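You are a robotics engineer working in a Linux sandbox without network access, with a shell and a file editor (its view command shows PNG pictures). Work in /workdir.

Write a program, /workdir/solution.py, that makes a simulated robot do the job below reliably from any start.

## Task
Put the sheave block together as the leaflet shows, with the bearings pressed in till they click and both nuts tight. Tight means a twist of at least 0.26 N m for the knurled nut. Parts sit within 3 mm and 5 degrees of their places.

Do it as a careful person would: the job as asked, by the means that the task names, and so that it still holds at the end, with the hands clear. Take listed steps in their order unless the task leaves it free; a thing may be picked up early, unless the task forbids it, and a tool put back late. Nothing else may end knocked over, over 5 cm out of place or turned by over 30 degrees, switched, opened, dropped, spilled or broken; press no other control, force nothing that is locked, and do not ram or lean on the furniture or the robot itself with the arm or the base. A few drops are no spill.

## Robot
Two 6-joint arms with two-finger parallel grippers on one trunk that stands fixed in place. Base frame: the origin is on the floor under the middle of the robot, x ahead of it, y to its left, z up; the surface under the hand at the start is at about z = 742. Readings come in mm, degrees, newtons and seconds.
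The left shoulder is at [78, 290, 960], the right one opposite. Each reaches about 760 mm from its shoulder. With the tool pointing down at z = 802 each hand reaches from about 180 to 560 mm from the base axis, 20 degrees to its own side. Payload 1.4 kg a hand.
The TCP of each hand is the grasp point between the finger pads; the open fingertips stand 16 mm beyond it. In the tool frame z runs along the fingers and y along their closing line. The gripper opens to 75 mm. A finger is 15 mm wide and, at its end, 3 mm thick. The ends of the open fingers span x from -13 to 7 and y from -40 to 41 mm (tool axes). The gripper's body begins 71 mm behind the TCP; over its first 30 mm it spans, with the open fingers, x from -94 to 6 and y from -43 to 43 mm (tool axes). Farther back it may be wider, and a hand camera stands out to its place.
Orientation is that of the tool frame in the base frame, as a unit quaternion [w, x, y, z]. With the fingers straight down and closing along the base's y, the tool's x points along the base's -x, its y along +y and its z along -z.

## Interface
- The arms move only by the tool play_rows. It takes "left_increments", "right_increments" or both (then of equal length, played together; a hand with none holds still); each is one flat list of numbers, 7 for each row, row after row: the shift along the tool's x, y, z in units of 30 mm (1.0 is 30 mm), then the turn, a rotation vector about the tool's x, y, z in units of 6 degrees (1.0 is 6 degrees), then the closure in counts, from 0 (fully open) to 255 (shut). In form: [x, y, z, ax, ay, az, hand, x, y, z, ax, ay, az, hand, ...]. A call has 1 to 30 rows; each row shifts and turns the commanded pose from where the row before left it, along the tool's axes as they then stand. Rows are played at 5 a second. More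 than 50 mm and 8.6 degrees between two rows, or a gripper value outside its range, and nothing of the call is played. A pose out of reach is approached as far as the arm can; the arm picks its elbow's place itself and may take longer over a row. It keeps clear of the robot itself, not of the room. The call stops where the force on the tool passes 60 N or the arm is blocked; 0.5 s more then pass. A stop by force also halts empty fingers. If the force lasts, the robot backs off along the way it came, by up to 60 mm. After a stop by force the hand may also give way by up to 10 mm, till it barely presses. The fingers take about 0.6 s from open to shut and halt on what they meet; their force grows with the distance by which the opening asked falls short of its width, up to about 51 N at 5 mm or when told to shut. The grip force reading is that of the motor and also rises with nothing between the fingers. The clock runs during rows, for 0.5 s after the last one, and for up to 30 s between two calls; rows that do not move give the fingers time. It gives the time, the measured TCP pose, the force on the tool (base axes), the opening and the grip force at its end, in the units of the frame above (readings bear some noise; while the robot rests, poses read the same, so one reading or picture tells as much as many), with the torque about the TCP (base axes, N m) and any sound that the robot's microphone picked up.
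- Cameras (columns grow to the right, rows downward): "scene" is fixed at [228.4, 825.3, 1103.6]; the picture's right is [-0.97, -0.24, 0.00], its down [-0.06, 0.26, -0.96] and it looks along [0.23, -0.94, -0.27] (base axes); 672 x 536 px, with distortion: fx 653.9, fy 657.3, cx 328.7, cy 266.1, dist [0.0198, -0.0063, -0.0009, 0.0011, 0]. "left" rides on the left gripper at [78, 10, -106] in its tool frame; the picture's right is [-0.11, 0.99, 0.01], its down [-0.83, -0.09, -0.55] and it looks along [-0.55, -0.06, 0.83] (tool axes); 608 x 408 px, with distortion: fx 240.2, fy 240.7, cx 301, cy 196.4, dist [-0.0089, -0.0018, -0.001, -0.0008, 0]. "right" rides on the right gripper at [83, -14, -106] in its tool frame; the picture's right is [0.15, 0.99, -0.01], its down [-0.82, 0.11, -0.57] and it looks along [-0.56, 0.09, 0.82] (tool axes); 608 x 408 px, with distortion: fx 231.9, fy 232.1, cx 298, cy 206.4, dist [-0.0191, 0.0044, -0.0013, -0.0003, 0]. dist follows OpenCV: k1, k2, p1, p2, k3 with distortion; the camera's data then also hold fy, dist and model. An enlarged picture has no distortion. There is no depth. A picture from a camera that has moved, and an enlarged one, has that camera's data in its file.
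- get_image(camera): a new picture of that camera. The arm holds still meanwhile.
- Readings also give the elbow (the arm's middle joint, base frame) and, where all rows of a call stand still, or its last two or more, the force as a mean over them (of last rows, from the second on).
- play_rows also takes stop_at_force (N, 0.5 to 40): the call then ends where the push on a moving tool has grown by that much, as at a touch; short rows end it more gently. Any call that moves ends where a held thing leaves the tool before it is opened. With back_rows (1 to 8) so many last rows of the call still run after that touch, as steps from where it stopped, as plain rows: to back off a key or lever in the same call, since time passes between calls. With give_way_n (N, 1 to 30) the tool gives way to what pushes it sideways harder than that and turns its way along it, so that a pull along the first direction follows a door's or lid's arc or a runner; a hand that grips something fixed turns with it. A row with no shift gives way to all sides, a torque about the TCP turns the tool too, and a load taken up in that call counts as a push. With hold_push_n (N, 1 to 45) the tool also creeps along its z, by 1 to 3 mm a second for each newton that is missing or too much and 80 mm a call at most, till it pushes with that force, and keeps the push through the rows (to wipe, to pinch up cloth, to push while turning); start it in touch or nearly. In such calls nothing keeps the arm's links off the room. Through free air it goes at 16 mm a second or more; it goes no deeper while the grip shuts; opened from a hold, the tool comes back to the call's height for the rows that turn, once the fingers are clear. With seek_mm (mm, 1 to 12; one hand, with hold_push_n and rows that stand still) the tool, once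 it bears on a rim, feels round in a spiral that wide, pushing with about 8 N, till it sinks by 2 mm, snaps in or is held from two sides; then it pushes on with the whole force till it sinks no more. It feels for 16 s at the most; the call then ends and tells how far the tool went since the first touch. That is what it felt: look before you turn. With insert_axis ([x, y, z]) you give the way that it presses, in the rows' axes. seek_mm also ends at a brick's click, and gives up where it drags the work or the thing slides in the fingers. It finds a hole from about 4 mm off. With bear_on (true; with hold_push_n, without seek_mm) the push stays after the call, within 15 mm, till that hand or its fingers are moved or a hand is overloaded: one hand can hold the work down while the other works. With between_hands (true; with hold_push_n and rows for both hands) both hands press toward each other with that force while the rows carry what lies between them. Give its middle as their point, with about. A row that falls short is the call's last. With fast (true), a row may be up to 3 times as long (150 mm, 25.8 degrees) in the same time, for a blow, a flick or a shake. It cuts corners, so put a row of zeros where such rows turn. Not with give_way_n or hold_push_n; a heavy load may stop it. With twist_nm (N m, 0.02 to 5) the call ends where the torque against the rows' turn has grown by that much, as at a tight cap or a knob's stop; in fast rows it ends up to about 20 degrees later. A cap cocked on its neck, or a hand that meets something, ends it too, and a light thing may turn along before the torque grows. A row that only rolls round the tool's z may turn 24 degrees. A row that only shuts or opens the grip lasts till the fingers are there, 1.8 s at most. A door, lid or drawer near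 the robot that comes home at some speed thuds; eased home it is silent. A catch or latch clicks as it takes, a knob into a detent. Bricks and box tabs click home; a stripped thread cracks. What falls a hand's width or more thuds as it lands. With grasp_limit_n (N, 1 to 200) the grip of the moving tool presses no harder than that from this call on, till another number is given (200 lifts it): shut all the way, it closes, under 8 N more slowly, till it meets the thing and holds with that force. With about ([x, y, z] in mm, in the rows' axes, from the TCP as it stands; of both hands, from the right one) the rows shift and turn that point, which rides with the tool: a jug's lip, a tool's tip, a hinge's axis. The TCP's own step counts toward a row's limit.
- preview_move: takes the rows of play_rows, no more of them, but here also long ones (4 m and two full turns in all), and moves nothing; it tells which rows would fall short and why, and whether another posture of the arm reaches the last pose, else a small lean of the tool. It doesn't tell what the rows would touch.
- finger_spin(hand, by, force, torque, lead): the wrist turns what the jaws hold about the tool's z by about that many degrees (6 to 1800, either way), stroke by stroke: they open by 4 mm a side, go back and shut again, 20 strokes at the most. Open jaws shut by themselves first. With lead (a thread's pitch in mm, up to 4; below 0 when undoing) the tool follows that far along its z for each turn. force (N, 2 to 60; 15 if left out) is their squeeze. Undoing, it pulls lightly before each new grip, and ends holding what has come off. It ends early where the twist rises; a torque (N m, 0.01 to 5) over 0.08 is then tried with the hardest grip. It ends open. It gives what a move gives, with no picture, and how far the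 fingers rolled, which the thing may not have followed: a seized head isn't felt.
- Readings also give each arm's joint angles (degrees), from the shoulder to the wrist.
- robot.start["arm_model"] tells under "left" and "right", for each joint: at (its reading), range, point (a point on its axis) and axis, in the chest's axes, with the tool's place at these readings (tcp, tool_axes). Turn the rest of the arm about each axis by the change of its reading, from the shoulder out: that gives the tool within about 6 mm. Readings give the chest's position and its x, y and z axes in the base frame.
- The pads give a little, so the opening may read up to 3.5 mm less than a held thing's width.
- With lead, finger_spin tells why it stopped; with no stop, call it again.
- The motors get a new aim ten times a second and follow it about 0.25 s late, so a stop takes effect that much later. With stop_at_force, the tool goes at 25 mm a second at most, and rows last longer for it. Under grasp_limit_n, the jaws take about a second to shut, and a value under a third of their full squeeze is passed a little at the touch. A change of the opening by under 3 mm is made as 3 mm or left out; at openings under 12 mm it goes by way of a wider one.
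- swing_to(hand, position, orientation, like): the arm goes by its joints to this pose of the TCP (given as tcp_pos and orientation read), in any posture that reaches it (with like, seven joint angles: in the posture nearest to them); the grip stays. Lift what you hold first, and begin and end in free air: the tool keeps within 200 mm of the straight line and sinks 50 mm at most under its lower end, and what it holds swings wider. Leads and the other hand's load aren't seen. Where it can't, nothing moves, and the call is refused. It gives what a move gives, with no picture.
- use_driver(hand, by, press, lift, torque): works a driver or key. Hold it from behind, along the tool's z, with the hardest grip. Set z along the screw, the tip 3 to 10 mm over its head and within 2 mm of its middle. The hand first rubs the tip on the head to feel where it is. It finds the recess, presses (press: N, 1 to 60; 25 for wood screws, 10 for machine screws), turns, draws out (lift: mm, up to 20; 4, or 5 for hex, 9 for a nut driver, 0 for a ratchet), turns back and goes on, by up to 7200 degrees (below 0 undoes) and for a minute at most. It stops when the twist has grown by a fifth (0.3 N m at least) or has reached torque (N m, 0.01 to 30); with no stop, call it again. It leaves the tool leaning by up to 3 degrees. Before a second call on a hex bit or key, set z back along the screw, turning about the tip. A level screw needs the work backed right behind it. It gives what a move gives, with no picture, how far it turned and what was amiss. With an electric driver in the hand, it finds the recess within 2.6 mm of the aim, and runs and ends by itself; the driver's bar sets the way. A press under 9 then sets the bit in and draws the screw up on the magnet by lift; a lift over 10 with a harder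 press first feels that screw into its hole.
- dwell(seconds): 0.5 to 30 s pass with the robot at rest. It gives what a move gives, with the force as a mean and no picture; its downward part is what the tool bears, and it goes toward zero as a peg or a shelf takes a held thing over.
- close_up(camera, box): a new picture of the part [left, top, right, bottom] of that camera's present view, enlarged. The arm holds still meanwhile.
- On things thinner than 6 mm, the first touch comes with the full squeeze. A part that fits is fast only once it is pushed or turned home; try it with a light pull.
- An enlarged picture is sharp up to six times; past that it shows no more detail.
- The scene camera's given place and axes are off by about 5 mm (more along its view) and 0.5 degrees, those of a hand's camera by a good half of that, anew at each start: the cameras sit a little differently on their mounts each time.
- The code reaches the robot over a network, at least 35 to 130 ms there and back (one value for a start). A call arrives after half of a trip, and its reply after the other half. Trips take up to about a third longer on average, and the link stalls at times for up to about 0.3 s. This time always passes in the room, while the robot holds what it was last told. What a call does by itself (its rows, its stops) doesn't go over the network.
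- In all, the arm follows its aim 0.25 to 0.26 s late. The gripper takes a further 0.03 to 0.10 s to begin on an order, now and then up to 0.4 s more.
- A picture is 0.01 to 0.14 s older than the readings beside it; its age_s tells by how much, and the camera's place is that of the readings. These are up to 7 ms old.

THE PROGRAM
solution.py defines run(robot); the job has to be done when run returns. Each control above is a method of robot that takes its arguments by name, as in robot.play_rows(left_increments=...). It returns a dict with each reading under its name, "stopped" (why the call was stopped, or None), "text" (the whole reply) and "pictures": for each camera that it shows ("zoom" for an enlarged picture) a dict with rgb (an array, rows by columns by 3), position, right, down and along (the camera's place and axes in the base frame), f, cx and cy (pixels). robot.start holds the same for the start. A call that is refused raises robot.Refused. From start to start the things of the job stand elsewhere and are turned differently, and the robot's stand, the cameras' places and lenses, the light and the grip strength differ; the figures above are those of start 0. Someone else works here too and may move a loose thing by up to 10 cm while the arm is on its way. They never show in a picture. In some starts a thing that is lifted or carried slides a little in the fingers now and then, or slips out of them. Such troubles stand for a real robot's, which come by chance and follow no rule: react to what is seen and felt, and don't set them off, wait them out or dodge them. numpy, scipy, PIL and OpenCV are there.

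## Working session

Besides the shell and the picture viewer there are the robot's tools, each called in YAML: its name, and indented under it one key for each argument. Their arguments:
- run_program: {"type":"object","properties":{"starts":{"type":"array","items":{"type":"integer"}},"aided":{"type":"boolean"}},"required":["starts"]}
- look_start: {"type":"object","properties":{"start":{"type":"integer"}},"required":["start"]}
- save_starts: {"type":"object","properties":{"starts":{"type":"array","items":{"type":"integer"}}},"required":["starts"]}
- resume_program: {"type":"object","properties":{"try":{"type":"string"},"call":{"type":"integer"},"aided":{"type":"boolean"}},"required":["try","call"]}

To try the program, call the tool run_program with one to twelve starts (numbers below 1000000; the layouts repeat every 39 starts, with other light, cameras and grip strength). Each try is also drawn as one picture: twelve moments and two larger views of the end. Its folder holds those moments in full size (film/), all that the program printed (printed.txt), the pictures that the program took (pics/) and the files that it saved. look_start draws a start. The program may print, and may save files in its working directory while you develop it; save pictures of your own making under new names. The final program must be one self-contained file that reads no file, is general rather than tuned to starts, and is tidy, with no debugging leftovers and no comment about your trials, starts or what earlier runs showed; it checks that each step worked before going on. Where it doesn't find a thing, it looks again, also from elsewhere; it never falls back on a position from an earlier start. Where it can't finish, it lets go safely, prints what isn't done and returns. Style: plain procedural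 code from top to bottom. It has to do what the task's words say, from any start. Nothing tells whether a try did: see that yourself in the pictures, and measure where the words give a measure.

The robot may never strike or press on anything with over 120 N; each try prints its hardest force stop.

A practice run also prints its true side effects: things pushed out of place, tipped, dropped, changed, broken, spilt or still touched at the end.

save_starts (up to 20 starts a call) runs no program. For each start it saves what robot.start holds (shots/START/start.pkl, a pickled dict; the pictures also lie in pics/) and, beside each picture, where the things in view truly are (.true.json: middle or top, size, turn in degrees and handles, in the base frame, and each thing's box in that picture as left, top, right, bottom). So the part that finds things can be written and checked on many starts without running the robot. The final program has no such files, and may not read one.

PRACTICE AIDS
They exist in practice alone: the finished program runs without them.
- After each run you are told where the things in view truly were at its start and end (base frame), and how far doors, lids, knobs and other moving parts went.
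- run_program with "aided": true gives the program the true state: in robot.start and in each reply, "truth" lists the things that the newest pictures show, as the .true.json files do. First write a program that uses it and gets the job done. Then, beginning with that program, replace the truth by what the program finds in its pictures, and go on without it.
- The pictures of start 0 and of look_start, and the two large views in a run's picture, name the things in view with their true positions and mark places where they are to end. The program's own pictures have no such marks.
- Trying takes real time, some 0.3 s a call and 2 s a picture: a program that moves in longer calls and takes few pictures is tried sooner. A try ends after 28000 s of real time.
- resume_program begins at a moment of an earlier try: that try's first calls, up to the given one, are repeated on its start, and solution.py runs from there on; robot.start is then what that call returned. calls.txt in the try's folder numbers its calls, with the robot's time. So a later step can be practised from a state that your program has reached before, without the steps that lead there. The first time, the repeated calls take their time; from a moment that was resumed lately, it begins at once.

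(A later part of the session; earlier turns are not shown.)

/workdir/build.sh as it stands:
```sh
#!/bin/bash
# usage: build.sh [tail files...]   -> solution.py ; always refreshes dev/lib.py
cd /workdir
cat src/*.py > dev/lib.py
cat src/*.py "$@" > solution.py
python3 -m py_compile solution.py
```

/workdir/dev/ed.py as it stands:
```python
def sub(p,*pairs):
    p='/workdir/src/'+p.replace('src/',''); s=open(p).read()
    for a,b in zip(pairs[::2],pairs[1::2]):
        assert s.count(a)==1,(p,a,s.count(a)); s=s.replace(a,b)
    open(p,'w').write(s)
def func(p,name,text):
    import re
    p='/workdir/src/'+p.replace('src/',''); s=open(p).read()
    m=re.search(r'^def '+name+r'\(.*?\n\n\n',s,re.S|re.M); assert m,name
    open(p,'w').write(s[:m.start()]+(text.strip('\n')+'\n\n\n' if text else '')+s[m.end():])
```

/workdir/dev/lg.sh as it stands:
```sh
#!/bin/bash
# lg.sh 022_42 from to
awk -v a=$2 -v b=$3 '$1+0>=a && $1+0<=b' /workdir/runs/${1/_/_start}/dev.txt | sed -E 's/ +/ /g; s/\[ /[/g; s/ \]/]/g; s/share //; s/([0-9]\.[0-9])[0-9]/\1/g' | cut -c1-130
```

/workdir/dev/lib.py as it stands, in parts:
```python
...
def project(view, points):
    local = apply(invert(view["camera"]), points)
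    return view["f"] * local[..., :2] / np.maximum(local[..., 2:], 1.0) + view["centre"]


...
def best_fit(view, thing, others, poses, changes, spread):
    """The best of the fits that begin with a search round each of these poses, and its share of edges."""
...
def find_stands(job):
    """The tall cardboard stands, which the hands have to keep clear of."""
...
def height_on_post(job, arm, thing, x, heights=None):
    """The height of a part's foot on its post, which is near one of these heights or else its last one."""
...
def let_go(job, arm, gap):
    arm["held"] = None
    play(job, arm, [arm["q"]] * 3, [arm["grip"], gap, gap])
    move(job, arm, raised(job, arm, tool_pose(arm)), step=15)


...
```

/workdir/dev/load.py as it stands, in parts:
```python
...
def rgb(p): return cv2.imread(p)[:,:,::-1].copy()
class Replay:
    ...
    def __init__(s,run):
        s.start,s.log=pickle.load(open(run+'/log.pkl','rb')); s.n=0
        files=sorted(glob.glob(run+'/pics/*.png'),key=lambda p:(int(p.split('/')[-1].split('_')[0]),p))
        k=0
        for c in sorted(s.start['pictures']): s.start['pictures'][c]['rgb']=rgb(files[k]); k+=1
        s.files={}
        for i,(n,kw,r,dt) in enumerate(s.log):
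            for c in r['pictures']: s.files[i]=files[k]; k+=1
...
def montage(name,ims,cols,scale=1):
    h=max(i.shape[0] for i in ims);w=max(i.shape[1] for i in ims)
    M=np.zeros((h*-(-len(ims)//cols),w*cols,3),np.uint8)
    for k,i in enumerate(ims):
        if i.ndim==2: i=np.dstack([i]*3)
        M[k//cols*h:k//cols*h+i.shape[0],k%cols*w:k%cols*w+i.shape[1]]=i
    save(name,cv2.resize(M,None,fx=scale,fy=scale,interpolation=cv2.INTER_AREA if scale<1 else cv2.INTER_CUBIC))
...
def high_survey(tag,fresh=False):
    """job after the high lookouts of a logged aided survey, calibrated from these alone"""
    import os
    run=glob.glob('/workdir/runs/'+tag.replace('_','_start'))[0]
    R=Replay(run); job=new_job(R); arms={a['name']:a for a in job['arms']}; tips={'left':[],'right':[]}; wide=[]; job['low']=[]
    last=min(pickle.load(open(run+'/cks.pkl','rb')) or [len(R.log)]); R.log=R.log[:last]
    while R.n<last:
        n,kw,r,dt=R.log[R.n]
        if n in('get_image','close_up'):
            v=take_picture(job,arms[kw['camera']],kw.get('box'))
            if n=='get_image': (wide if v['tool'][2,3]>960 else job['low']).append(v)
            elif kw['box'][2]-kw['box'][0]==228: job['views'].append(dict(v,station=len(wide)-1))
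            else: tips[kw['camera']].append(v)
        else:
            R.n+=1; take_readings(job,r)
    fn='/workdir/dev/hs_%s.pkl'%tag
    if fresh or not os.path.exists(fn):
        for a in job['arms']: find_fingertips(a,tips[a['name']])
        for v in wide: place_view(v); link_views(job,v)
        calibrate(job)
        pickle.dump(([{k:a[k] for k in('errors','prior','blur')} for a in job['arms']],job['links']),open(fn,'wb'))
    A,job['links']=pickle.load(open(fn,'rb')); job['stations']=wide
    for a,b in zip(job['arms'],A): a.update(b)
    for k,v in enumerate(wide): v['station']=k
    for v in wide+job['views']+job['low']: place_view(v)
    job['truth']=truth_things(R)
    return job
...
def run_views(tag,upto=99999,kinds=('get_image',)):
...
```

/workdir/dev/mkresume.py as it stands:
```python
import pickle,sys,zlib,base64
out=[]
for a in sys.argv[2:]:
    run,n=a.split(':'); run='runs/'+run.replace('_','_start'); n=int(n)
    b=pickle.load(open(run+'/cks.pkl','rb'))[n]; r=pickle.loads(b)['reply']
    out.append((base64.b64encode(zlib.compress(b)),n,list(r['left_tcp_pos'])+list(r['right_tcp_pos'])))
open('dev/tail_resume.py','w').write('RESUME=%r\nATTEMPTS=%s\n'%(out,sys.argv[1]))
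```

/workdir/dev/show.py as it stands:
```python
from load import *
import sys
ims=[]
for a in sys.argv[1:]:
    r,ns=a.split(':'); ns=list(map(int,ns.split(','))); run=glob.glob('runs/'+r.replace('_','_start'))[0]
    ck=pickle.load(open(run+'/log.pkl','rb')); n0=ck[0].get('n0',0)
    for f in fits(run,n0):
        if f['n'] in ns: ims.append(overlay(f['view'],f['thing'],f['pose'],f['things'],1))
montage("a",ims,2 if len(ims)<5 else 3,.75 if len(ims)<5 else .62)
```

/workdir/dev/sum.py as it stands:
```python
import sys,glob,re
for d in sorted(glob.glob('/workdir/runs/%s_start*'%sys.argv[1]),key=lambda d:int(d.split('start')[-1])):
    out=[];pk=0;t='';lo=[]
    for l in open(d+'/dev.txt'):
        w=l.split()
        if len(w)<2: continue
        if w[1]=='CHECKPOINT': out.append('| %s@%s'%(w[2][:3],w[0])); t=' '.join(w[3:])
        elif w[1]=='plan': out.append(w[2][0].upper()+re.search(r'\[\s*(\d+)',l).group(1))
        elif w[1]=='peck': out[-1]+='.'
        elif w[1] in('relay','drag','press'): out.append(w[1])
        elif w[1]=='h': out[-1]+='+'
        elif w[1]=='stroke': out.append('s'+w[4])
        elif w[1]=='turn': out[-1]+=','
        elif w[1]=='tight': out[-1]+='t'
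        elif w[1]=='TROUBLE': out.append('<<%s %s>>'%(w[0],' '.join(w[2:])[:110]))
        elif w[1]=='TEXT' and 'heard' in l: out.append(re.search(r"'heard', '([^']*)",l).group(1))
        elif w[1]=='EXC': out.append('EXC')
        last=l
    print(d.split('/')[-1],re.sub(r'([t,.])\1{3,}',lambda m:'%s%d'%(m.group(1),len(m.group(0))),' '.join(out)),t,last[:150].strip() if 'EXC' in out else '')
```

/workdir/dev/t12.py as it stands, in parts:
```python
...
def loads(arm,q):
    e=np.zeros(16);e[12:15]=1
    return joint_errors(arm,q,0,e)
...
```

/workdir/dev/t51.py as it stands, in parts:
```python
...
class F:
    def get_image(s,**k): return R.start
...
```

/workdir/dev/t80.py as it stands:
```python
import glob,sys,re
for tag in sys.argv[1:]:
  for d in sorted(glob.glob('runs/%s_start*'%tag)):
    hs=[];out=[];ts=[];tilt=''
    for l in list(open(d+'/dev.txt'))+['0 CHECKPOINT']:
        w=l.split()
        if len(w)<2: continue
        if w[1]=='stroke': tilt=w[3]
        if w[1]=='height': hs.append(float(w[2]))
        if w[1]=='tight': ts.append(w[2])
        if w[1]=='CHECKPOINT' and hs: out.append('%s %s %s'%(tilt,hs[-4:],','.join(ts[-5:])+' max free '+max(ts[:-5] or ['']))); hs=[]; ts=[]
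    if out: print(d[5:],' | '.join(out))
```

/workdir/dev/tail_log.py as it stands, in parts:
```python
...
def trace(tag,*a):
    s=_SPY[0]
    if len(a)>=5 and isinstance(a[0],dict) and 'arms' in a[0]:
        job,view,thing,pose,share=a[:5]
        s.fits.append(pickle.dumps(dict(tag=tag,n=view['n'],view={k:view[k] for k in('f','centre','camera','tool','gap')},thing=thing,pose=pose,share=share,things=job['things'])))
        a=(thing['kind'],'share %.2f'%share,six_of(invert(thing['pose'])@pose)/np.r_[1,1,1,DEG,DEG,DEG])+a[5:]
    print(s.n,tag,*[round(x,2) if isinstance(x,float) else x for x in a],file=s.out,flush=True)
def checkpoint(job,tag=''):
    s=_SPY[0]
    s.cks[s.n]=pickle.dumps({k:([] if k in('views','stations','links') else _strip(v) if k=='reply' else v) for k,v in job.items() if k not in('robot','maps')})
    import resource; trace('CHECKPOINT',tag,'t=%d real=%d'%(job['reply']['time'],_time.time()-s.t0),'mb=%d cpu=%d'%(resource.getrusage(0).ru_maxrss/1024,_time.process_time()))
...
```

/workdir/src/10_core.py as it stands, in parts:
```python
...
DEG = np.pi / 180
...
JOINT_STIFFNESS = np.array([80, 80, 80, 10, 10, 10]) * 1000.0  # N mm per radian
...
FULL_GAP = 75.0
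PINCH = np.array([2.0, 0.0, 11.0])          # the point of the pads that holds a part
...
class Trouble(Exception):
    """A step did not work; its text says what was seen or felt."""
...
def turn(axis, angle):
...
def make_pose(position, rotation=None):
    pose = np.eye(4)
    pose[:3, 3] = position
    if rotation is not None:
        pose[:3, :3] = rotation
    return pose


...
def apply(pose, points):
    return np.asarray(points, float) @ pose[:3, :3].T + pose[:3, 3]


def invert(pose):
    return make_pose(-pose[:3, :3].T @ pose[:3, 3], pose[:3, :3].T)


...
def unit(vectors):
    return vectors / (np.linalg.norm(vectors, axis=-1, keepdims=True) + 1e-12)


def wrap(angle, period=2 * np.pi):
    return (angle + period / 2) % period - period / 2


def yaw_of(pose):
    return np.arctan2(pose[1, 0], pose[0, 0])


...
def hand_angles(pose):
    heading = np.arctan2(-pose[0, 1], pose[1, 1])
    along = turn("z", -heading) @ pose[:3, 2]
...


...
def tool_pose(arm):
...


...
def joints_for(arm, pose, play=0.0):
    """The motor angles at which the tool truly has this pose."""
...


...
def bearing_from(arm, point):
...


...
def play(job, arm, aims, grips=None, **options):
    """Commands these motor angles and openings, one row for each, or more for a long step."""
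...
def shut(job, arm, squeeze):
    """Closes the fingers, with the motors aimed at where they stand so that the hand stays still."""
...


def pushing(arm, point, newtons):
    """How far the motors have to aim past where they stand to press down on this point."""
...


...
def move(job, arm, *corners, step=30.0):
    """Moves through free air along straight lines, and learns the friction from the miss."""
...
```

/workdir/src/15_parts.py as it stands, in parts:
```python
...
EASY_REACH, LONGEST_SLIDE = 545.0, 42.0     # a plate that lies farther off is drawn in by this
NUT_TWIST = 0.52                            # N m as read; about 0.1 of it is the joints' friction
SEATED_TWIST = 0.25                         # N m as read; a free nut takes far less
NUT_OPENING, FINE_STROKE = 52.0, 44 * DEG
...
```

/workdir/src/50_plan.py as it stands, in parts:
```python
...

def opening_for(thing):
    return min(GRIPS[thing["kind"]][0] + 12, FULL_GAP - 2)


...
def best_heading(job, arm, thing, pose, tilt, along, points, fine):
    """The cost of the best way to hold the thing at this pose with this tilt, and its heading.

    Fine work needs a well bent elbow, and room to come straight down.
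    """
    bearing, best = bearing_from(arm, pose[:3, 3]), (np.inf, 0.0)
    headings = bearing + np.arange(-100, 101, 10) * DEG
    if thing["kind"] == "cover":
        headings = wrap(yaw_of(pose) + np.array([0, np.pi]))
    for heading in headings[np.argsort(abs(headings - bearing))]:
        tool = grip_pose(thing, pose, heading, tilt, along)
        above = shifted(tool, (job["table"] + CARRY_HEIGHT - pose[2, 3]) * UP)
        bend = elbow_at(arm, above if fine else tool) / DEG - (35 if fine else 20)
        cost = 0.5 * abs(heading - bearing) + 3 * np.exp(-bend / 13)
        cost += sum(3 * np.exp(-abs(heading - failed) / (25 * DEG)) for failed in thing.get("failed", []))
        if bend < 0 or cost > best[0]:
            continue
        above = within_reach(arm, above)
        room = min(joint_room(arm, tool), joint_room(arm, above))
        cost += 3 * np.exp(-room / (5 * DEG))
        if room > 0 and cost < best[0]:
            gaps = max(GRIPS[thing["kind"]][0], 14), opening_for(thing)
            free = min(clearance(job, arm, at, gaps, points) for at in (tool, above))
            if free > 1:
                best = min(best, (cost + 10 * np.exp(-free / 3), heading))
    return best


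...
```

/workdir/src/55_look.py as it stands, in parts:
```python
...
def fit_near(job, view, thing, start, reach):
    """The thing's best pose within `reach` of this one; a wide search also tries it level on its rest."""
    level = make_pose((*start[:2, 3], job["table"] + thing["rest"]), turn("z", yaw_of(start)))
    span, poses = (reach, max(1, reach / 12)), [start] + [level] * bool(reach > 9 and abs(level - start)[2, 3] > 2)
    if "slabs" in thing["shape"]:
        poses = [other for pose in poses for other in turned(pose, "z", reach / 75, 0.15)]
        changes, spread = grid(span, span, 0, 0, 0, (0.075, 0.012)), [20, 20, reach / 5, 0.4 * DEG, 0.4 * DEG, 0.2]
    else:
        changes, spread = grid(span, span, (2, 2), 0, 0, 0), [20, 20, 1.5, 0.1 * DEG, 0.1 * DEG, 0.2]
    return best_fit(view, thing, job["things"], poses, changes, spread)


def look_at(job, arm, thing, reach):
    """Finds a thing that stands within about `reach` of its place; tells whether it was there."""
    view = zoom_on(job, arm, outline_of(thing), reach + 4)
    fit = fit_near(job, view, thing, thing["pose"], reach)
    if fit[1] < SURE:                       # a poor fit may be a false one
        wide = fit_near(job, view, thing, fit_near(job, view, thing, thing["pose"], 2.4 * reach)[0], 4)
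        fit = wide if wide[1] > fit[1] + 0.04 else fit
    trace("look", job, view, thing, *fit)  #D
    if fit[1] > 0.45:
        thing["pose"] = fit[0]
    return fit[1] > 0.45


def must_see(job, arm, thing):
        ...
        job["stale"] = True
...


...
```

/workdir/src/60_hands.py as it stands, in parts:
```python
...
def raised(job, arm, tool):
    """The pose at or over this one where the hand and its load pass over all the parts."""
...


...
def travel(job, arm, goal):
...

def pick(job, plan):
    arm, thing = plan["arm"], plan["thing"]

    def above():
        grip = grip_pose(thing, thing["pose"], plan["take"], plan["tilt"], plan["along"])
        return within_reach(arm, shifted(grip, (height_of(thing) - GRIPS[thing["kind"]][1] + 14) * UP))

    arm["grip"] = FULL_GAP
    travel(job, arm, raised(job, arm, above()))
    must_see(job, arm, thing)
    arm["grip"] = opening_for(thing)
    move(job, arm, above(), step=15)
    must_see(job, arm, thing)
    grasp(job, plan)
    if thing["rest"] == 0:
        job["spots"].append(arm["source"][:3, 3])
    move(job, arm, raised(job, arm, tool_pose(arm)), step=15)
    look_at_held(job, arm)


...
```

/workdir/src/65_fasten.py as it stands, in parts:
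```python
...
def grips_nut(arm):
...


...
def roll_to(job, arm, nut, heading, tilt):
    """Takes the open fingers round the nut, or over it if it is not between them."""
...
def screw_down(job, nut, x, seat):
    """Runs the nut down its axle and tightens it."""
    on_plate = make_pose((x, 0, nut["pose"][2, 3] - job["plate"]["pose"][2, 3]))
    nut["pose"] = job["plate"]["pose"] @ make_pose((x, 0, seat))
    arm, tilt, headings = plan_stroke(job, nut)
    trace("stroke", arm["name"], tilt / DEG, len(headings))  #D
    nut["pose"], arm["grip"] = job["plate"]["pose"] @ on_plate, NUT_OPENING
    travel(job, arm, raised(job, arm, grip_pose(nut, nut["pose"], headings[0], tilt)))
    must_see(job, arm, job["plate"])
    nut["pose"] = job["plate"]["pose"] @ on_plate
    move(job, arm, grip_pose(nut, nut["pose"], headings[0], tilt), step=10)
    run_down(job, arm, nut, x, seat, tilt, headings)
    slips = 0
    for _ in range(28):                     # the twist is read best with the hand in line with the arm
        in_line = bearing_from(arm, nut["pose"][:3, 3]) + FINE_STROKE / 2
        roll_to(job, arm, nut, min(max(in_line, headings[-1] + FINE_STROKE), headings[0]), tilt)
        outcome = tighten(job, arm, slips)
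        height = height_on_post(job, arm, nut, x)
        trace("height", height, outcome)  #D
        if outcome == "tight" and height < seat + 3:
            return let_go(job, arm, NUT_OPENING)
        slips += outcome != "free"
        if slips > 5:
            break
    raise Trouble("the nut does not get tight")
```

```bash
cd /workdir && python3 dev/sum.py 036 | sed -E 's/@[0-9]+ ([LR][0-9]+\.{1,2}) \|/ \1/g; s/stopped: stopped in row [0-9]+ \([a-z ]+\)//g' | cut -c1-900
```

```text
036_start249 | spa R20. spa L20. she R20. she R26. bea@309 R14. press snap | bea@343 L20.. press snap | spa R14. spa R26. pil L26. rol R20. rol L20. cov R26.. was L20.. was L31. nut@566 R20. s23,10t205 | nut@962 R26.. s23,10t202 t=1138 real=1918 mb=367 cpu=104 
036_start251 | spa@119 R14... | spa R20. she R14.. she R20. bea@214 R20. press snap | bea@250 L20. press snap | spa L20. spa R31.. pil R20.. rol L20. rol R26. cov@408 R20... | was L20. was L31. nut@481 R14. s23,10t184 | nut@844 R20. s21,11t192 t=1017 real=1668 mb=243 cpu=70 
036_start253 | spa L20. spa R20. she R20. she@279 L26 <<292 the left arm : the held thing left the tool; the commanded pose is now th>> L20. | bea@442 R14. press snap | bea@479 L14 <<486 the bearing is not where it was>> L20. press snap | spa L20. spa L40. pil L26.. rol@653 R20... | rol@684 L20... | cov R26. was L20. was L26. nut@785 R20. s23,10t187 | nut@1150 R31.5 s23,11t189 t=1373 real=2139 mb=350 cpu=163 
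036_start255 | spa R14. spa L20. she R20. she@184 L20 <<192 the sheave is not where it was>> L31. | bea@367 R14. press snap | bea@405 L14. press snap | spa@444 R7... | spa L20. pil L20. rol R20. rol@544 L14... | cov R20. was L14. was L26. nut@641 R26. s23,10t204 | nut@1036 R20. s23,10t184 t=1208 real=1902 mb=326 cpu=112 
036_start256 | spa R14.. spa@144 L14... | she@180 L20... | she R14. bea@232 R14 <<238 the bearing is not where it was>> R26. press snap | bea@414 L26. press snap | spa@456 L14... | spa R14.. pil R20.. rol@544 L14.7 | rol L36.. cov@616 L20.4 | was L14. was L31. nut@692 R14. s23,11t177 | nut@1046 L20. s23,11t252 t=1204 real=1926 mb=309 cpu=111 
036_start257 | spa L14. spa L20. she R20. she L20. bea@208 L14. press snap | bea@243 R20. press snap | spa L14. spa R20. pil L20. rol L14.. rol R26. cov L20.. was L14. was L20. nut@474 L20.. s23,11t108 | nut@742 R26. s21,12t117 t=925 real=1517 mb=243 cpu=68 
036_start258 | spa R14. spa R20. she R14. she R26. bea@201 R14. press snap | bea@235 L20 <<244 the fingers closed to 13.0 mm on the bearing>> L20 <<250 the bearing is not where it was>> L26 <<301 the bearing is not where it was>> L20. press snap | spa R14. spa L26. pil L31. rol R20. rol L20. cov R20.. was L26. was@550 L36.8 | nut@600 R14. s23,10t189 | nut@966 L26. s19,12t202 t=1206 real=1843 mb=243 cpu=107 
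036_start259 | spa R14. spa L20. she R14. she R31. bea@298 R14. press snap | bea@333 L20.. press snap | spa@375 L14... | spa@405 R26 <<412 the spacer is not where it was>> R26. | pil R20. rol L20. rol R20. cov R20. was L14. was L26. nut@715 R14. s23,10t191 | nut@1090 L20. s23,11t188 t=1221 real=1863 mb=353 cpu=137 
```

```bash
cd /workdir && python3 dev/t80.py 036 | sed -E 's/\[[^]]*, ([0-9.]+)\]/\1/g'; dev/lg.sh 036_258 235 252 | cut -c1-90;  dev/lg.sh 036_258 292 302 | cut -c1-110; dev/lg.sh 036_258 340 362 | cut -c1-110 | head -12; python3 dev/show.py 036_258:239,241,249,250,300,301
```

```text
036_start249 14.0 56.78 -0.04,0.06,0.34,0.4,0.55 max free 0.49 | 14.0 57.39 0.39,0.41,0.46,0.37,0.51 max free 0.41
036_start251 14.0 58.79 0.32,0.27,0.32,0.29,0.57 max free 0.31 | 26.0 57.97 0.09,0.09,0.09,0.4,0.63 max free 0.29
036_start253 14.0 57.6 0.38,0.44,0.47,0.49,0.52 max free 0.47 | 14.0 57.93 0.11,0.1,0.32,0.5,0.65 max free 0.39
036_start255 14.0 57.72 0.48,0.47,0.45,0.45,0.52 max free 0.45 | 14.0 58.08 0.41,0.44,0.43,0.46,0.5 max free 0.41
036_start256 14.0 57.86 0.09,0.08,0.43,0.51,0.77 max free 0.13 | 14.0 57.41 0.36,0.46,0.48,0.27,0.71 max free 0.4
036_start257 14.0 57.62 0.3,0.4,0.37,0.35,0.53 max free 0.41 | 14.0 57.89 0.07,0.06,0.23,0.42,0.62 max free 0.14
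036_start258 14.0 57.37 0.1,0.11,0.24,0.41,0.61 max free 0.33 | 31.0 58.62 0.12,0.1,0.11,0.35,0.67 max free 0.16
036_start259 14.0 58.58 0.43,0.34,0.42,0.49,0.53 max free 0.37 | 14.0 57.83 0.38,0.42,0.42,0.47,0.57 max free 0.45
235 CHECKPOINT bearing t=300 real=387 mb=243 cpu=54
235 plan left 4.3 [20. 6.7 -34.0] 0
239 look bearing 0.8 [-0.5 1.9 0.5 -0. -0.0 0.]
241 look bearing 0.1 [1.9 -5.1 -0.1 0. 0. -0.]
242 look bearing 0.7 [-24.5 19.1 -0.0 0. -0. 0.]
243 settle [-1.4 -0.2 -0.4]
244 shut 13.0 0.6
244 TROUBLE the fingers closed to 13.0 mm on the bearing
246 plan left 7.4 [20. 21.1 -44.0] 0
249 look bearing 0.3 [-8.6 -2.9 -0.1 -0. 0. -0.]
250 look bearing 0.2 [-9.4 -0.8 -0.0 -0. 0. 0.]
250 TROUBLE the bearing is not where it was
294 found pl79 bo93 co80 pi82 ro92 ro87 nu88 nu87 be86 wa80 wa78 sp81 sp80 []
294 plan left 5.4 [26. -77.8 -34.0] 0
298 look bearing 0.9 [0.8 2.1 0.2 -0. -0.0 0.]
300 look bearing 0.1 [-4.4 -2.6 0.0 -0. 0. 0.]
301 look bearing 0.1 [-31.3 -32.6 0.3 0. -0. -0.]
301 TROUBLE the bearing is not where it was
353 found pl78 bo91 co88 pi84 ro91 ro85 nu89 nu85 be67 wa75 wa75 sp82 sp73 []
353 plan left 5.4 [20. -77.8 -24.0] 0
357 look bearing 0.8 [2.3 2.0 0.2 -0. -0.0 0.]
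359 look bearing 0.7 [-1.1 -0.0 0.0 -0. -0. 0.]
360 settle [-0.3 -1.1 -0.9]
361 shut 23.4 23.6
```

View /workdir/v/a.png

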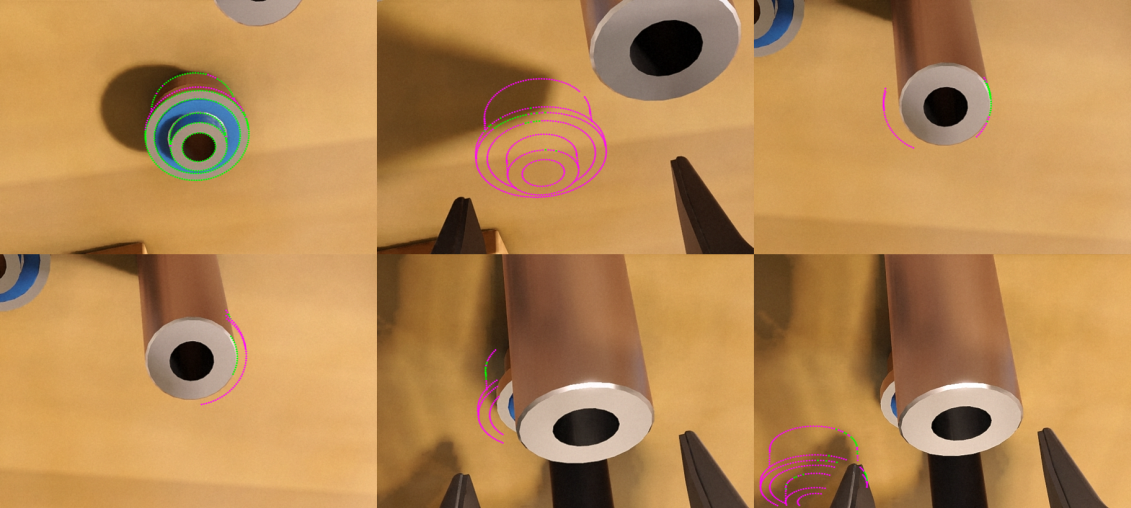

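```bash
cd /workdir && cat > dev/t89.py <<'E'
import sys,re
for a in sys.argv[1:]:
    r,lo,hi=a.split(':'); out=[]
    for l in open('runs/%s/dev.txt'%r.replace('_','_start')):
        w=l.split()
        if len(w)>2 and w[0].isdigit() and int(lo)<=int(w[0])<=int(hi):
            if w[1]=='tight': out.append('%d/%s/%.1f'%(100*float(w[2]),w[-2],float(w[-1])))
            if w[1]=='look': v=re.search(r'\[(.*)\]',l).group(1).split(); out.append('[%s %s yaw %s]'%(v[0],v[1],v[5]))
            if w[1]=='height': out.append('h%s %s\n'%(w[2],w[3]))
    print(r,' '.join(out))
E
python3 dev/t89.py 036_255:985:1036 036_249:905:962 036_251:800:844; python3 dev/show.py 036_255:$(grep " seat nut" runs/036_start255/dev.txt | awk '$1<1037{print $1}' | tail -2 | tr '\n' ',' | sed 's/,$//')
```

```text
036_255 19/30.0/-52.7 30/30.0/-54.9 34/30.0/-56.8 26/30.0/-58.4 21/29.7/-60.7 [-0.04 0.48 yaw -0.11] h57.72 free
 28/30.0/-11.3 27/30.0/-13.0 13/29.4/-15.6 4/29.1/-19.0 24/28.8/-20.1 34/29.1/-21.5 33/29.1/-23.1 42/28.8/-24.6 39/28.8/-25.6 [0.12 -0.05 yaw 0.12] h57.54 slipped
 27/30.6/-11.3 39/30.6/-12.4 43/30.6/-13.7 45/30.6/-14.3 44/30.3/-15.4 39/30.3/-16.2 [-0.48 0.43 yaw -0.1] h57.72 slipped
 28/30.6/-11.0 48/30.6/-11.9 47/30.6/-12.1 45/30.6/-12.7 45/30.6/-13.4 52/30.6/-14.2 [0.32 0.06 yaw -0.14] h57.72 tight

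036_249 14/28.7/18.6 17/28.7/16.2 19/28.7/14.2 22/28.7/12.2 26/28.7/10.1 10/28.7/7.4 10/28.7/5.0 [0.24 0.1 yaw -0.01] h58.13 free
 27/28.7/49.2 12/28.7/46.1 27/28.7/44.7 40/28.7/43.5 35/28.7/42.6 45/28.7/41.1 42/28.7/40.5 [-0.44 0.4 yaw -0.4] h57.11 slipped
 7/29.8/48.0 4/29.4/45.3 2/29.1/42.8 22/29.1/41.9 41/28.9/40.9 47/28.7/39.9 40/28.7/39.0 44/28.7/38.1 43/28.7/37.0 49/28.7/36.7 [0.84 0.63 yaw -0.03] h56.96 slipped
 21/30.3/48.8 23/30.1/46.6 4/29.8/43.8 -4/29.2/41.1 6/28.9/39.2 34/28.7/38.5 40/28.6/37.7 55/28.6/37.1 [-0.88 -0.43 yaw -0.15] h56.78 tight

036_251 9/30.4/3.9 7/30.4/1.8 [-0.18 0.04 yaw -0.09] h58.1 free
 10/30.4/45.2 10/30.4/43.0 7/30.4/40.6 10/30.4/38.2 6/30.4/35.7 14/30.4/33.3 9/30.4/31.4 10/30.4/28.7 6/30.4/26.7 10/30.4/24.3 15/30.4/22.4 18/30.4/20.0 20/30.4/18.0 23/30.4/15.9 22/30.4/13.8 25/30.4/11.5 26/30.4/9.6 31/30.4/7.7 28/30.4/6.1 32/30.4/4.2 27/30.4/2.3 32/30.4/0.3 [0.74 0.72 yaw 0.01] h57.87 slipped
 28/30.8/46.4 56/30.8/46.0 [0.22 -1.07 yaw -0.37] h58.79 tight
```

View /workdir/v/a.png

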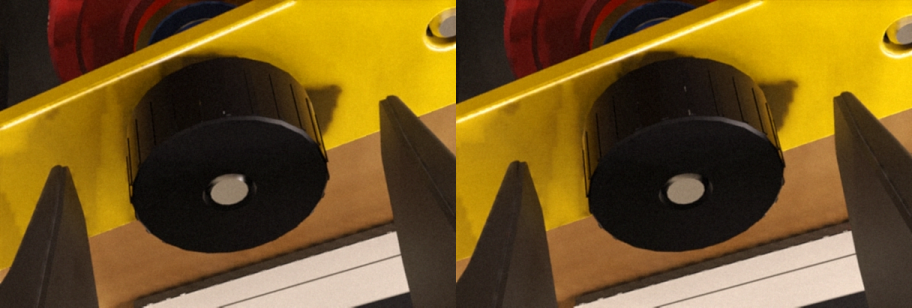

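```bash
cd /workdir && cat > /tmp/e5.py <<'E'
import sys; sys.path.insert(0,'dev')
from ed import *
sub('55_look.py','''    return best_fit(view, thing, job["things"], poses, changes, spread)
''','''    return best_fit(view, thing, job["things"] * ("slabs" in thing["shape"] or reach < 9), poses, changes, spread)
''','''        wide = fit_near(job, view, thing, fit_near(job, view, thing, thing["pose"], 2.4 * reach)[0], 4)
''','''        wide = fit_near(job, view, thing, thing["pose"], 2.4 * reach)
        if "slabs" in thing["shape"]:
            wide = fit_near(job, view, thing, wide[0], 4)
''')
sub('60_hands.py','''    arm["grip"] = FULL_GAP
    travel(job, arm, raised(job, arm, above()))
    must_see(job, arm, thing)
    arm["grip"] = opening_for(thing)
    move(job, arm, above(), step=15)
    must_see(job, arm, thing)
''','''    def check():
        must_see(job, arm, thing)
        if np.linalg.norm((thing["pose"] - planned)[:2, 3]) > 14:
            raise Trouble(f"the {thing['kind']} has moved")

    arm["grip"] = FULL_GAP
    travel(job, arm, raised(job, arm, above()))
    check()
    arm["grip"] = opening_for(thing)
    move(job, arm, above(), step=15)
    check()
''','''def pick(job, plan):
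    arm, thing = plan["arm"], plan["thing"]
''','''def pick(job, plan):
    arm, thing, planned = plan["arm"], plan["thing"], plan["thing"]["pose"]
''')
sub('50_plan.py','''def opening_for(''','''def hidden(arm, tool, points):
    """Whether any of these points stands between the hand's camera and its pinch."""
    eye = arm["mount"][:3, 3]
    sight, local = unit(PINCH - eye), apply(invert(tool), points) - eye
    between = (local @ sight > 0) & (local @ sight < np.linalg.norm(PINCH - eye) - 15)
    return np.any(between & (np.linalg.norm(np.cross(local, sight), axis=1) < 9))


def opening_for(''','''                best = min(best, (cost + 10 * np.exp(-free / 3), heading))
''','''                cost += 4 * (not fine and hidden(arm, tool, points))
                best = min(best, (cost + 10 * np.exp(-free / 3), heading))
''')
E
python3 /tmp/e5.py; python3 dev/mkresume.py 1 036_256:692; cat >> dev/tail_resume.py <<'E'
_t=tighten; _k=[0]
def tighten(job,arm,slips):
    o=_t(job,arm,0)
    if o!='free' or _k[0]:
        _k[0]+=1
        r=job['robot'].get_image(camera=arm['name']); trace('height',o,str([(t['yaw'],t['foot_top_z'][0]) for t in r['truth'] if 'nut' in t['name']]+[t['yaw'] for t in r['truth'] if 'wall' in t['name']]).replace(' ',''))
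        if _k[0]>5: _k[0]=0; return 'tight'
    return 'free'
E
./build.sh dev/tail_log.py dev/tail_resume.py
```

```text
(no output)
```

resume_program:
  try: "036_start256"
  call: 692
  aided: true

```text
start 256: the program ran to its end; ended at 1808 s after 974 calls; force stops 0; side effects: none; picture: runs/037_start256/film.png
truly, at the start (base frame, mm): pulley wall plate middle [472.0, -31.0, 767.0], turned -80.0 degrees; cover plate middle [291.0, 18.0, 744.0], turned 82.0 degrees; steel pillar middle [304.0, 155.0, 753.0], turned 78.0 degrees; brass spacer middle [387.0, 362.0, 735.0], turned -138.0 degrees; brass spacer middle [310.0, -266.0, 735.0], turned -80.0 degrees; pulley sheave middle [333.0, -162.0, 739.0], turned -102.0 degrees; keeper roller middle [537.0, 304.0, 761.0], turned -157.0 degrees; thick washer middle [486.0, 316.0, 748.0], turned 90.0 degrees; brass spacer middle [384.0, -48.0, 735.0], turned 42.0 degrees; brass spacer middle [381.0, 182.0, 735.0], turned -34.0 degrees; pulley sheave middle [416.0, -221.0, 739.0], turned 90.0 degrees; keeper roller middle [365.0, 287.0, 753.0], turned -12.0 degrees; thick washer middle [477.0, 254.0, 748.0], turned -97.0 degrees; flanged bearing middle [256.0, -236.0, 738.0], turned -124.0 degrees; knurled nut middle [371.0, -399.0, 737.0], turned 33.0 degrees; flanged bearing middle [469.0, -319.0, 738.0], turned 15.0 degrees
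truly, at the end (base frame, mm): pulley wall plate middle [471.0, -31.0, 767.0], turned -81.0 degrees; cover plate middle [471.0, -32.0, 784.0], turned 99.0 degrees; steel pillar middle [470.0, -31.0, 759.0], turned 49.0 degrees; pulley sheave middle [463.0, 22.0, 755.0], turned -88.0 degrees; keeper roller middle [485.0, -124.0, 759.0], turned 145.0 degrees; thick washer middle [463.0, 22.0, 787.0], turned 92.0 degrees; pulley sheave middle [479.0, -85.0, 755.0], turned 132.0 degrees; keeper roller middle [456.0, 62.0, 759.0], turned -45.0 degrees; flanged bearing middle [463.0, 22.0, 764.0], turned -80.0 degrees; knurled nut middle [479.0, -85.0, 796.0], turned 72.0 degrees; flanged bearing middle [479.0, -85.0, 764.0], turned 49.0 degrees; knurled nut middle [463.0, 22.0, 796.0], turned -153.0 degrees; leaflet middle [467.0, 756.0, 863.0], turned 89.0 degrees; air tank middle [538.0, 461.0, 753.0], turned 59.0 degrees
```

```bash
cd /workdir && python3 dev/t89.py 037_256:700:3000 | grep -E "\[\(" | sed -E 's#/[0-9.]+/#/#g; s#(/-?[0-9]+)\.[0-9]#\1#g' | rev | cut -c1-170 | rev
```

```text
bash: rev: command not found
bash: rev: command not found
```

```bash
cd /workdir && python3 dev/t89.py 037_256:700:3000 | grep -E "\[\(" | sed -E 's#/[0-9.]+/#/#g; s#(/-?[0-9]+)\.[0-9]#\1#g' | python3 -c "
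import sys
for l in sys.stdin: print(l.strip()[-150:])"
```

```text
9/48 11/45 8/43 8/41 9/38 7/36 10/34 12/31 9/29 36/28 55/28 htight [(72.0,789.0),-81.0]
34/49 59/49 htight [(72.0,789.0),-81.0]
32/49 55/49 htight [(72.0,789.0),-81.0]
35/49 60/49 htight [(72.0,789.0),-81.0]
36/49 60/49 htight [(72.0,789.0),-81.0]
39/49 49/49 74/48 htight [(72.0,789.0),-81.0]
 6/-28 5/-30 8/-32 8/-35 4/-37 8/-39 14/-41 20/-44 21/-46 10/-48 25/-50 25/-52 28/-54 28/-56 34/-57 38/-59 35/-60 39/-61 hslipped [(72.0,789.0),-81.0]
31/-13 37/-14 33/-15 38/-17 37/-18 54/-19 htight [(72.0,789.0),-81.0]
37/-13 57/-13 htight [(72.0,789.0),-81.0]
35/-12 56/-13 htight [(72.0,789.0),-81.0]
30/-12 59/-12 htight [(72.0,789.0),-81.0]
39/-12 51/-13 70/-13 htight [(72.0,789.0),-81.0]
```

```bash
cd /workdir && cat > /tmp/e6.py <<'E'
import sys; sys.path.insert(0,'dev')
from ed import *
func('65_fasten.py','tighten','''def tighten(job, arm, newtons):
    """Twists the nut on in small steps, while bearing down so that the plate stays; gives the hardest twist."""
    shut(job, arm, 200)
    tool, twists, angle = tool_pose(arm), [0.0], 0.0
    axle, push = make_pose(apply(tool, PINCH)), pushing(arm, apply(tool, PINCH), newtons)
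    play(job, arm, [arm["q"] + share * push for share in (0.3, 0.7, 1)])
    while grips_nut(arm) and twists[-1] < NUT_TWIST and sum(twist > SEATED_TWIST for twist in twists) < 6:
        if angle > FINE_STROKE and twists[-1] < SEATED_TWIST:
            break
        angle += min((NUT_TWIST + 0.1 - twists[-1]) * 1000 / JOINT_STIFFNESS[5], 2.3 * DEG)
        pose = axle @ make_pose(0, turn("z", -angle)) @ invert(axle) @ tool
        play(job, arm, [joints_for(arm, pose, arm["play"]) + push])
        twists.append(job["reply"][arm["name"] + "_moment"][2] * grips_nut(arm))
        trace("tight", twists[-1], job["reply"][arm["name"] + "_ft_force"], arm["gap"], hand_angles(tool_pose(arm))[0] / DEG)  #D
    play(job, arm, [arm["q"]] * 3, [0, 0, NUT_OPENING])
    return max(twists)
''')
s=open('src/65_fasten.py').read(); i=s.index('    slips = 0\n')
s=s[:i]+'''    start_yaw, twists = yaw_of(job["plate"]["pose"]), []
    for _ in range(32):
        # The twist is read best with the hand in line with the arm. Pads that slip are set on other ribs.
        in_line = bearing_from(arm, nut["pose"][:3, 3]) + FINE_STROKE / 2
        heading = min(max(in_line, headings[-1] + FINE_STROKE), headings[0]) - len(twists) % 4 * 5 * DEG
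        roll_to(job, arm, nut, heading, tilt)
        plate_turn = abs(wrap(yaw_of(job["plate"]["pose"]) - start_yaw))
        twist = tighten(job, arm, 9 + min(plate_turn / DEG, 10))
        if height_on_post(job, arm, nut, x) < seat + 3 and twist > SEATED_TWIST:
            twists.append(twist)
            if max(twists) >= max(NUT_TWIST - 0.015 * (len(twists) - 1), LEAST_TWIST):
                return let_go(job, arm, NUT_OPENING)
        trace("height", nut["pose"][2, 3] - job["plate"]["pose"][2, 3], twist)  #D
    raise Trouble("the nut does not get tight")


'''
open('src/65_fasten.py','w').write(s)
sub('15_parts.py','NUT_TWIST = 0.52                            #','NUT_TWIST, LEAST_TWIST = 0.52, 0.41         #')
E
python3 /tmp/e6.py; ./build.sh dev/tail_log.py; cat > dev/t90.py <<'E'
from load import *
ims=[]
for tag in ['036_%d'%s for s in(249,251,253,255,256,257,258,259)]+['030_%d'%s for s in(200,202,203,233)]:
    d='runs/'+tag.replace('_','_start'); c=pickle.load(open(d+'/cks.pkl','rb')); j=pickle.loads(c[min(c)])
    st,log=pickle.load(open(d+'/log.pkl','rb')); p=st['pictures']['scene']
    im=rgb(sorted(glob.glob(d+'/pics/*scene*.png'))[0])
    ims.append(im)
    if tag.endswith('249'): print(len(j['clutter']),j['clutter'][:3],sorted(glob.glob(d+'/pics/*'))[:8])
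E
python3 dev/t90.py; grep -A8 "^def points_on" src/*.py | cut -d- -f2- ; sed -n 181,193p dev/load.py
```

```text
4340 [[366. 474. 732.]
 [366. 486. 732.]
 [366. 498. 732.]] ['runs/036_start249/pics/000_left.json', 'runs/036_start249/pics/000_left.png', 'runs/036_start249/pics/000_right.json', 'runs/036_start249/pics/000_right.png', 'runs/036_start249/pics/000_scene.json', 'runs/036_start249/pics/000_scene.png', 'runs/036_start249/pics/007_zoom.json', 'runs/036_start249/pics/007_zoom.png']
src/45_find.py:def points_on(stands):
    points = [apply(stand["pose"], shape_edges(stand["shape"], UP, 12)[:, :3] * (1, share, 1))
              for stand in stands for share in np.linspace(0, 1, 15)]
    return np.unique(np.round(np.vstack([np.zeros((0, 3)), *points]) / 6), axis=0) * 6


def refit(job, views, thing):
    """Sets a thing at its height over the table, and finds it again near where it was thought to be."""
    thing["pose"][2, 3] = job["table"] + thing["rest"]
def run_views(tag,upto=99999,kinds=('get_image',)):
    R=Replay('/workdir/runs/'+tag.replace('_','_start')); job=new_job(R); c=ck(tag); V=[]; st=-1
    for a,b in zip(job['arms'],c['arms']): a.update(errors=b['errors'],blur=.004,prior=b['prior'])
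    job.update({k:c[k] for k in('things','plate','table','clutter')}); arms={a['name']:a for a in job['arms']}; job['poses']=[]
    while R.n<min(upto,len(R.log)):
        n,kw,r,dt=R.log[R.n]; st+=n=='get_image'
        k='tile' if n=='close_up' and abs(kw['box'][2]-kw['box'][0]-228)<1e-6 else n
        if k in kinds: V.append(dict(take_picture(job,arms[kw['camera']],kw.get('box')),station=st,kind=k))
        else:
            R.n+=1
            if n in('play_rows','swing_to'):
                take_readings(job,r); a=arms[kw.get('hand') or ('left' if 'left_increments' in kw else 'right')]; job['poses'].append((R.n,a,tool_pose(a),r))
    return job,V
```

```bash
cd /workdir && cat > dev/t90.py <<'E'
from load import *
ims=[]
u,v=np.meshgrid(np.linspace(210,-210,400),np.linspace(1,0,285)); P=np.stack([148*v,u,3+259*v],-1)
for tag in ['036_%d'%s for s in(249,251,253,255,256,257,258,259)]+['030_%d'%s for s in(200,202,203,233)]:
    job,V=run_views(tag,119,('get_image','tile')); job['stations']=[x for x in V if x['kind']=='get_image']
    L=[s for s in find_stands(job) if s['kind']=='leaflet']
    out=np.zeros((285,400,3),np.uint8); best=np.zeros((285,400))
    for x in V if L else []:
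        W=apply(L[0]['pose'],P); px=project(x,W).astype(np.float32); ok=(cv2.remap(x['free'],px,None,cv2.INTER_NEAREST)>0)&(apply(invert(x['camera']),W)[...,2]>30)
        a,b=np.gradient(px,axis=0),np.gradient(px,axis=1); res=abs(a[...,0]*b[...,1]-a[...,1]*b[...,0])*ok
        m=res>best; out[m]=cv2.remap(x['rgb'],px,None,cv2.INTER_LINEAR)[m]; best[m]=res[m]
    ims.append(out)
montage('a',ims,4,1)
E
python3 dev/t90.py
```

```text
Traceback (most recent call last):
  File "/workdir/dev/t90.py", line 6, in <module>
    L=[s for s in find_stands(job) if s['kind']=='leaflet']
                  ~~~~~~~~~~~^^^^^
  File "/workdir/dev/lib.py", line 938, in find_stands
    trace(kind, guess["pose"][:3, 3], guess["share"])  #D
    ^^^^^
NameError: name 'trace' is not defined. Did you mean: 'travel'? Or did you forget to import 'trace'?
```

View /workdir/v/a.png

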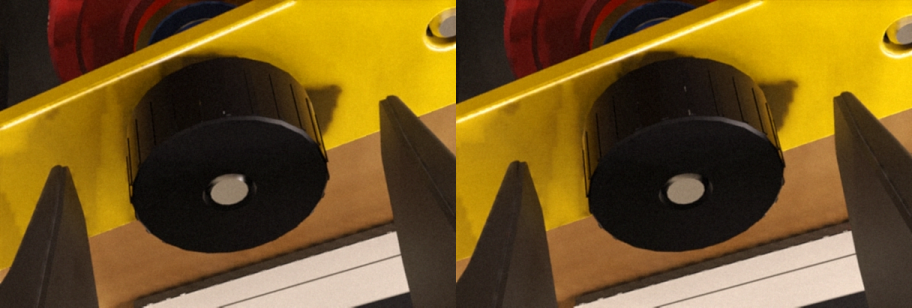

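```bash
cd /workdir && sed -i '1a import lib; lib.trace=lambda *a:None' dev/t90.py && python3 dev/t90.py && cp v/a.png v/leaf.png
```

```text
(no output)
```

View /workdir/v/leaf.png

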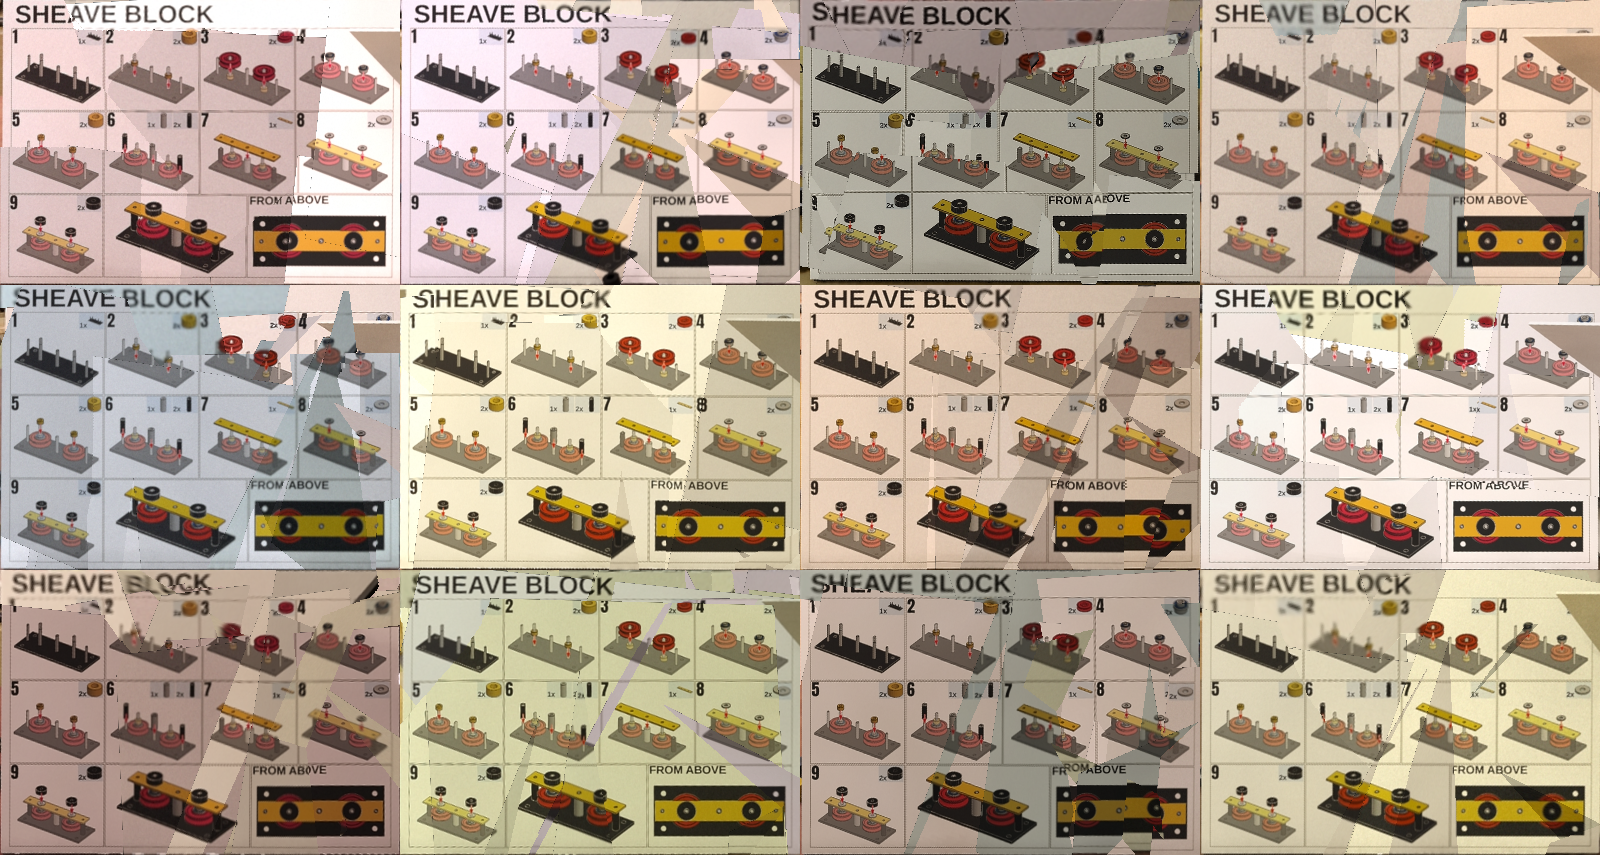

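```bash
cd /workdir && cat > final.sh <<'E'
#!/bin/bash
# builds the final solution.py: the sources without their dev-only lines
cd /workdir
cat src/*.py | grep -v '#D$' > solution.py
python3 -m py_compile solution.py && ! grep -n "trace(\|checkpoint(" solution.py
E
chmod +x final.sh; ./final.sh; ./build.sh dev/tail_log.py; cat > dev/s.sh <<'E'
#!/bin/bash
python3 /workdir/dev/sum.py $1 | sed -E 's/ [a-z]{3}@[0-9]+ [LR][0-9]+\.{1,3}( press snap\+?)? \|//g; s/stopped: stopped in row [0-9]+ \([a-z ]+\)//g; s/; the commanded[a-z ]*//g' | cut -c1-900
E
chmod +x dev/s.sh
```

```text
(no output)
```

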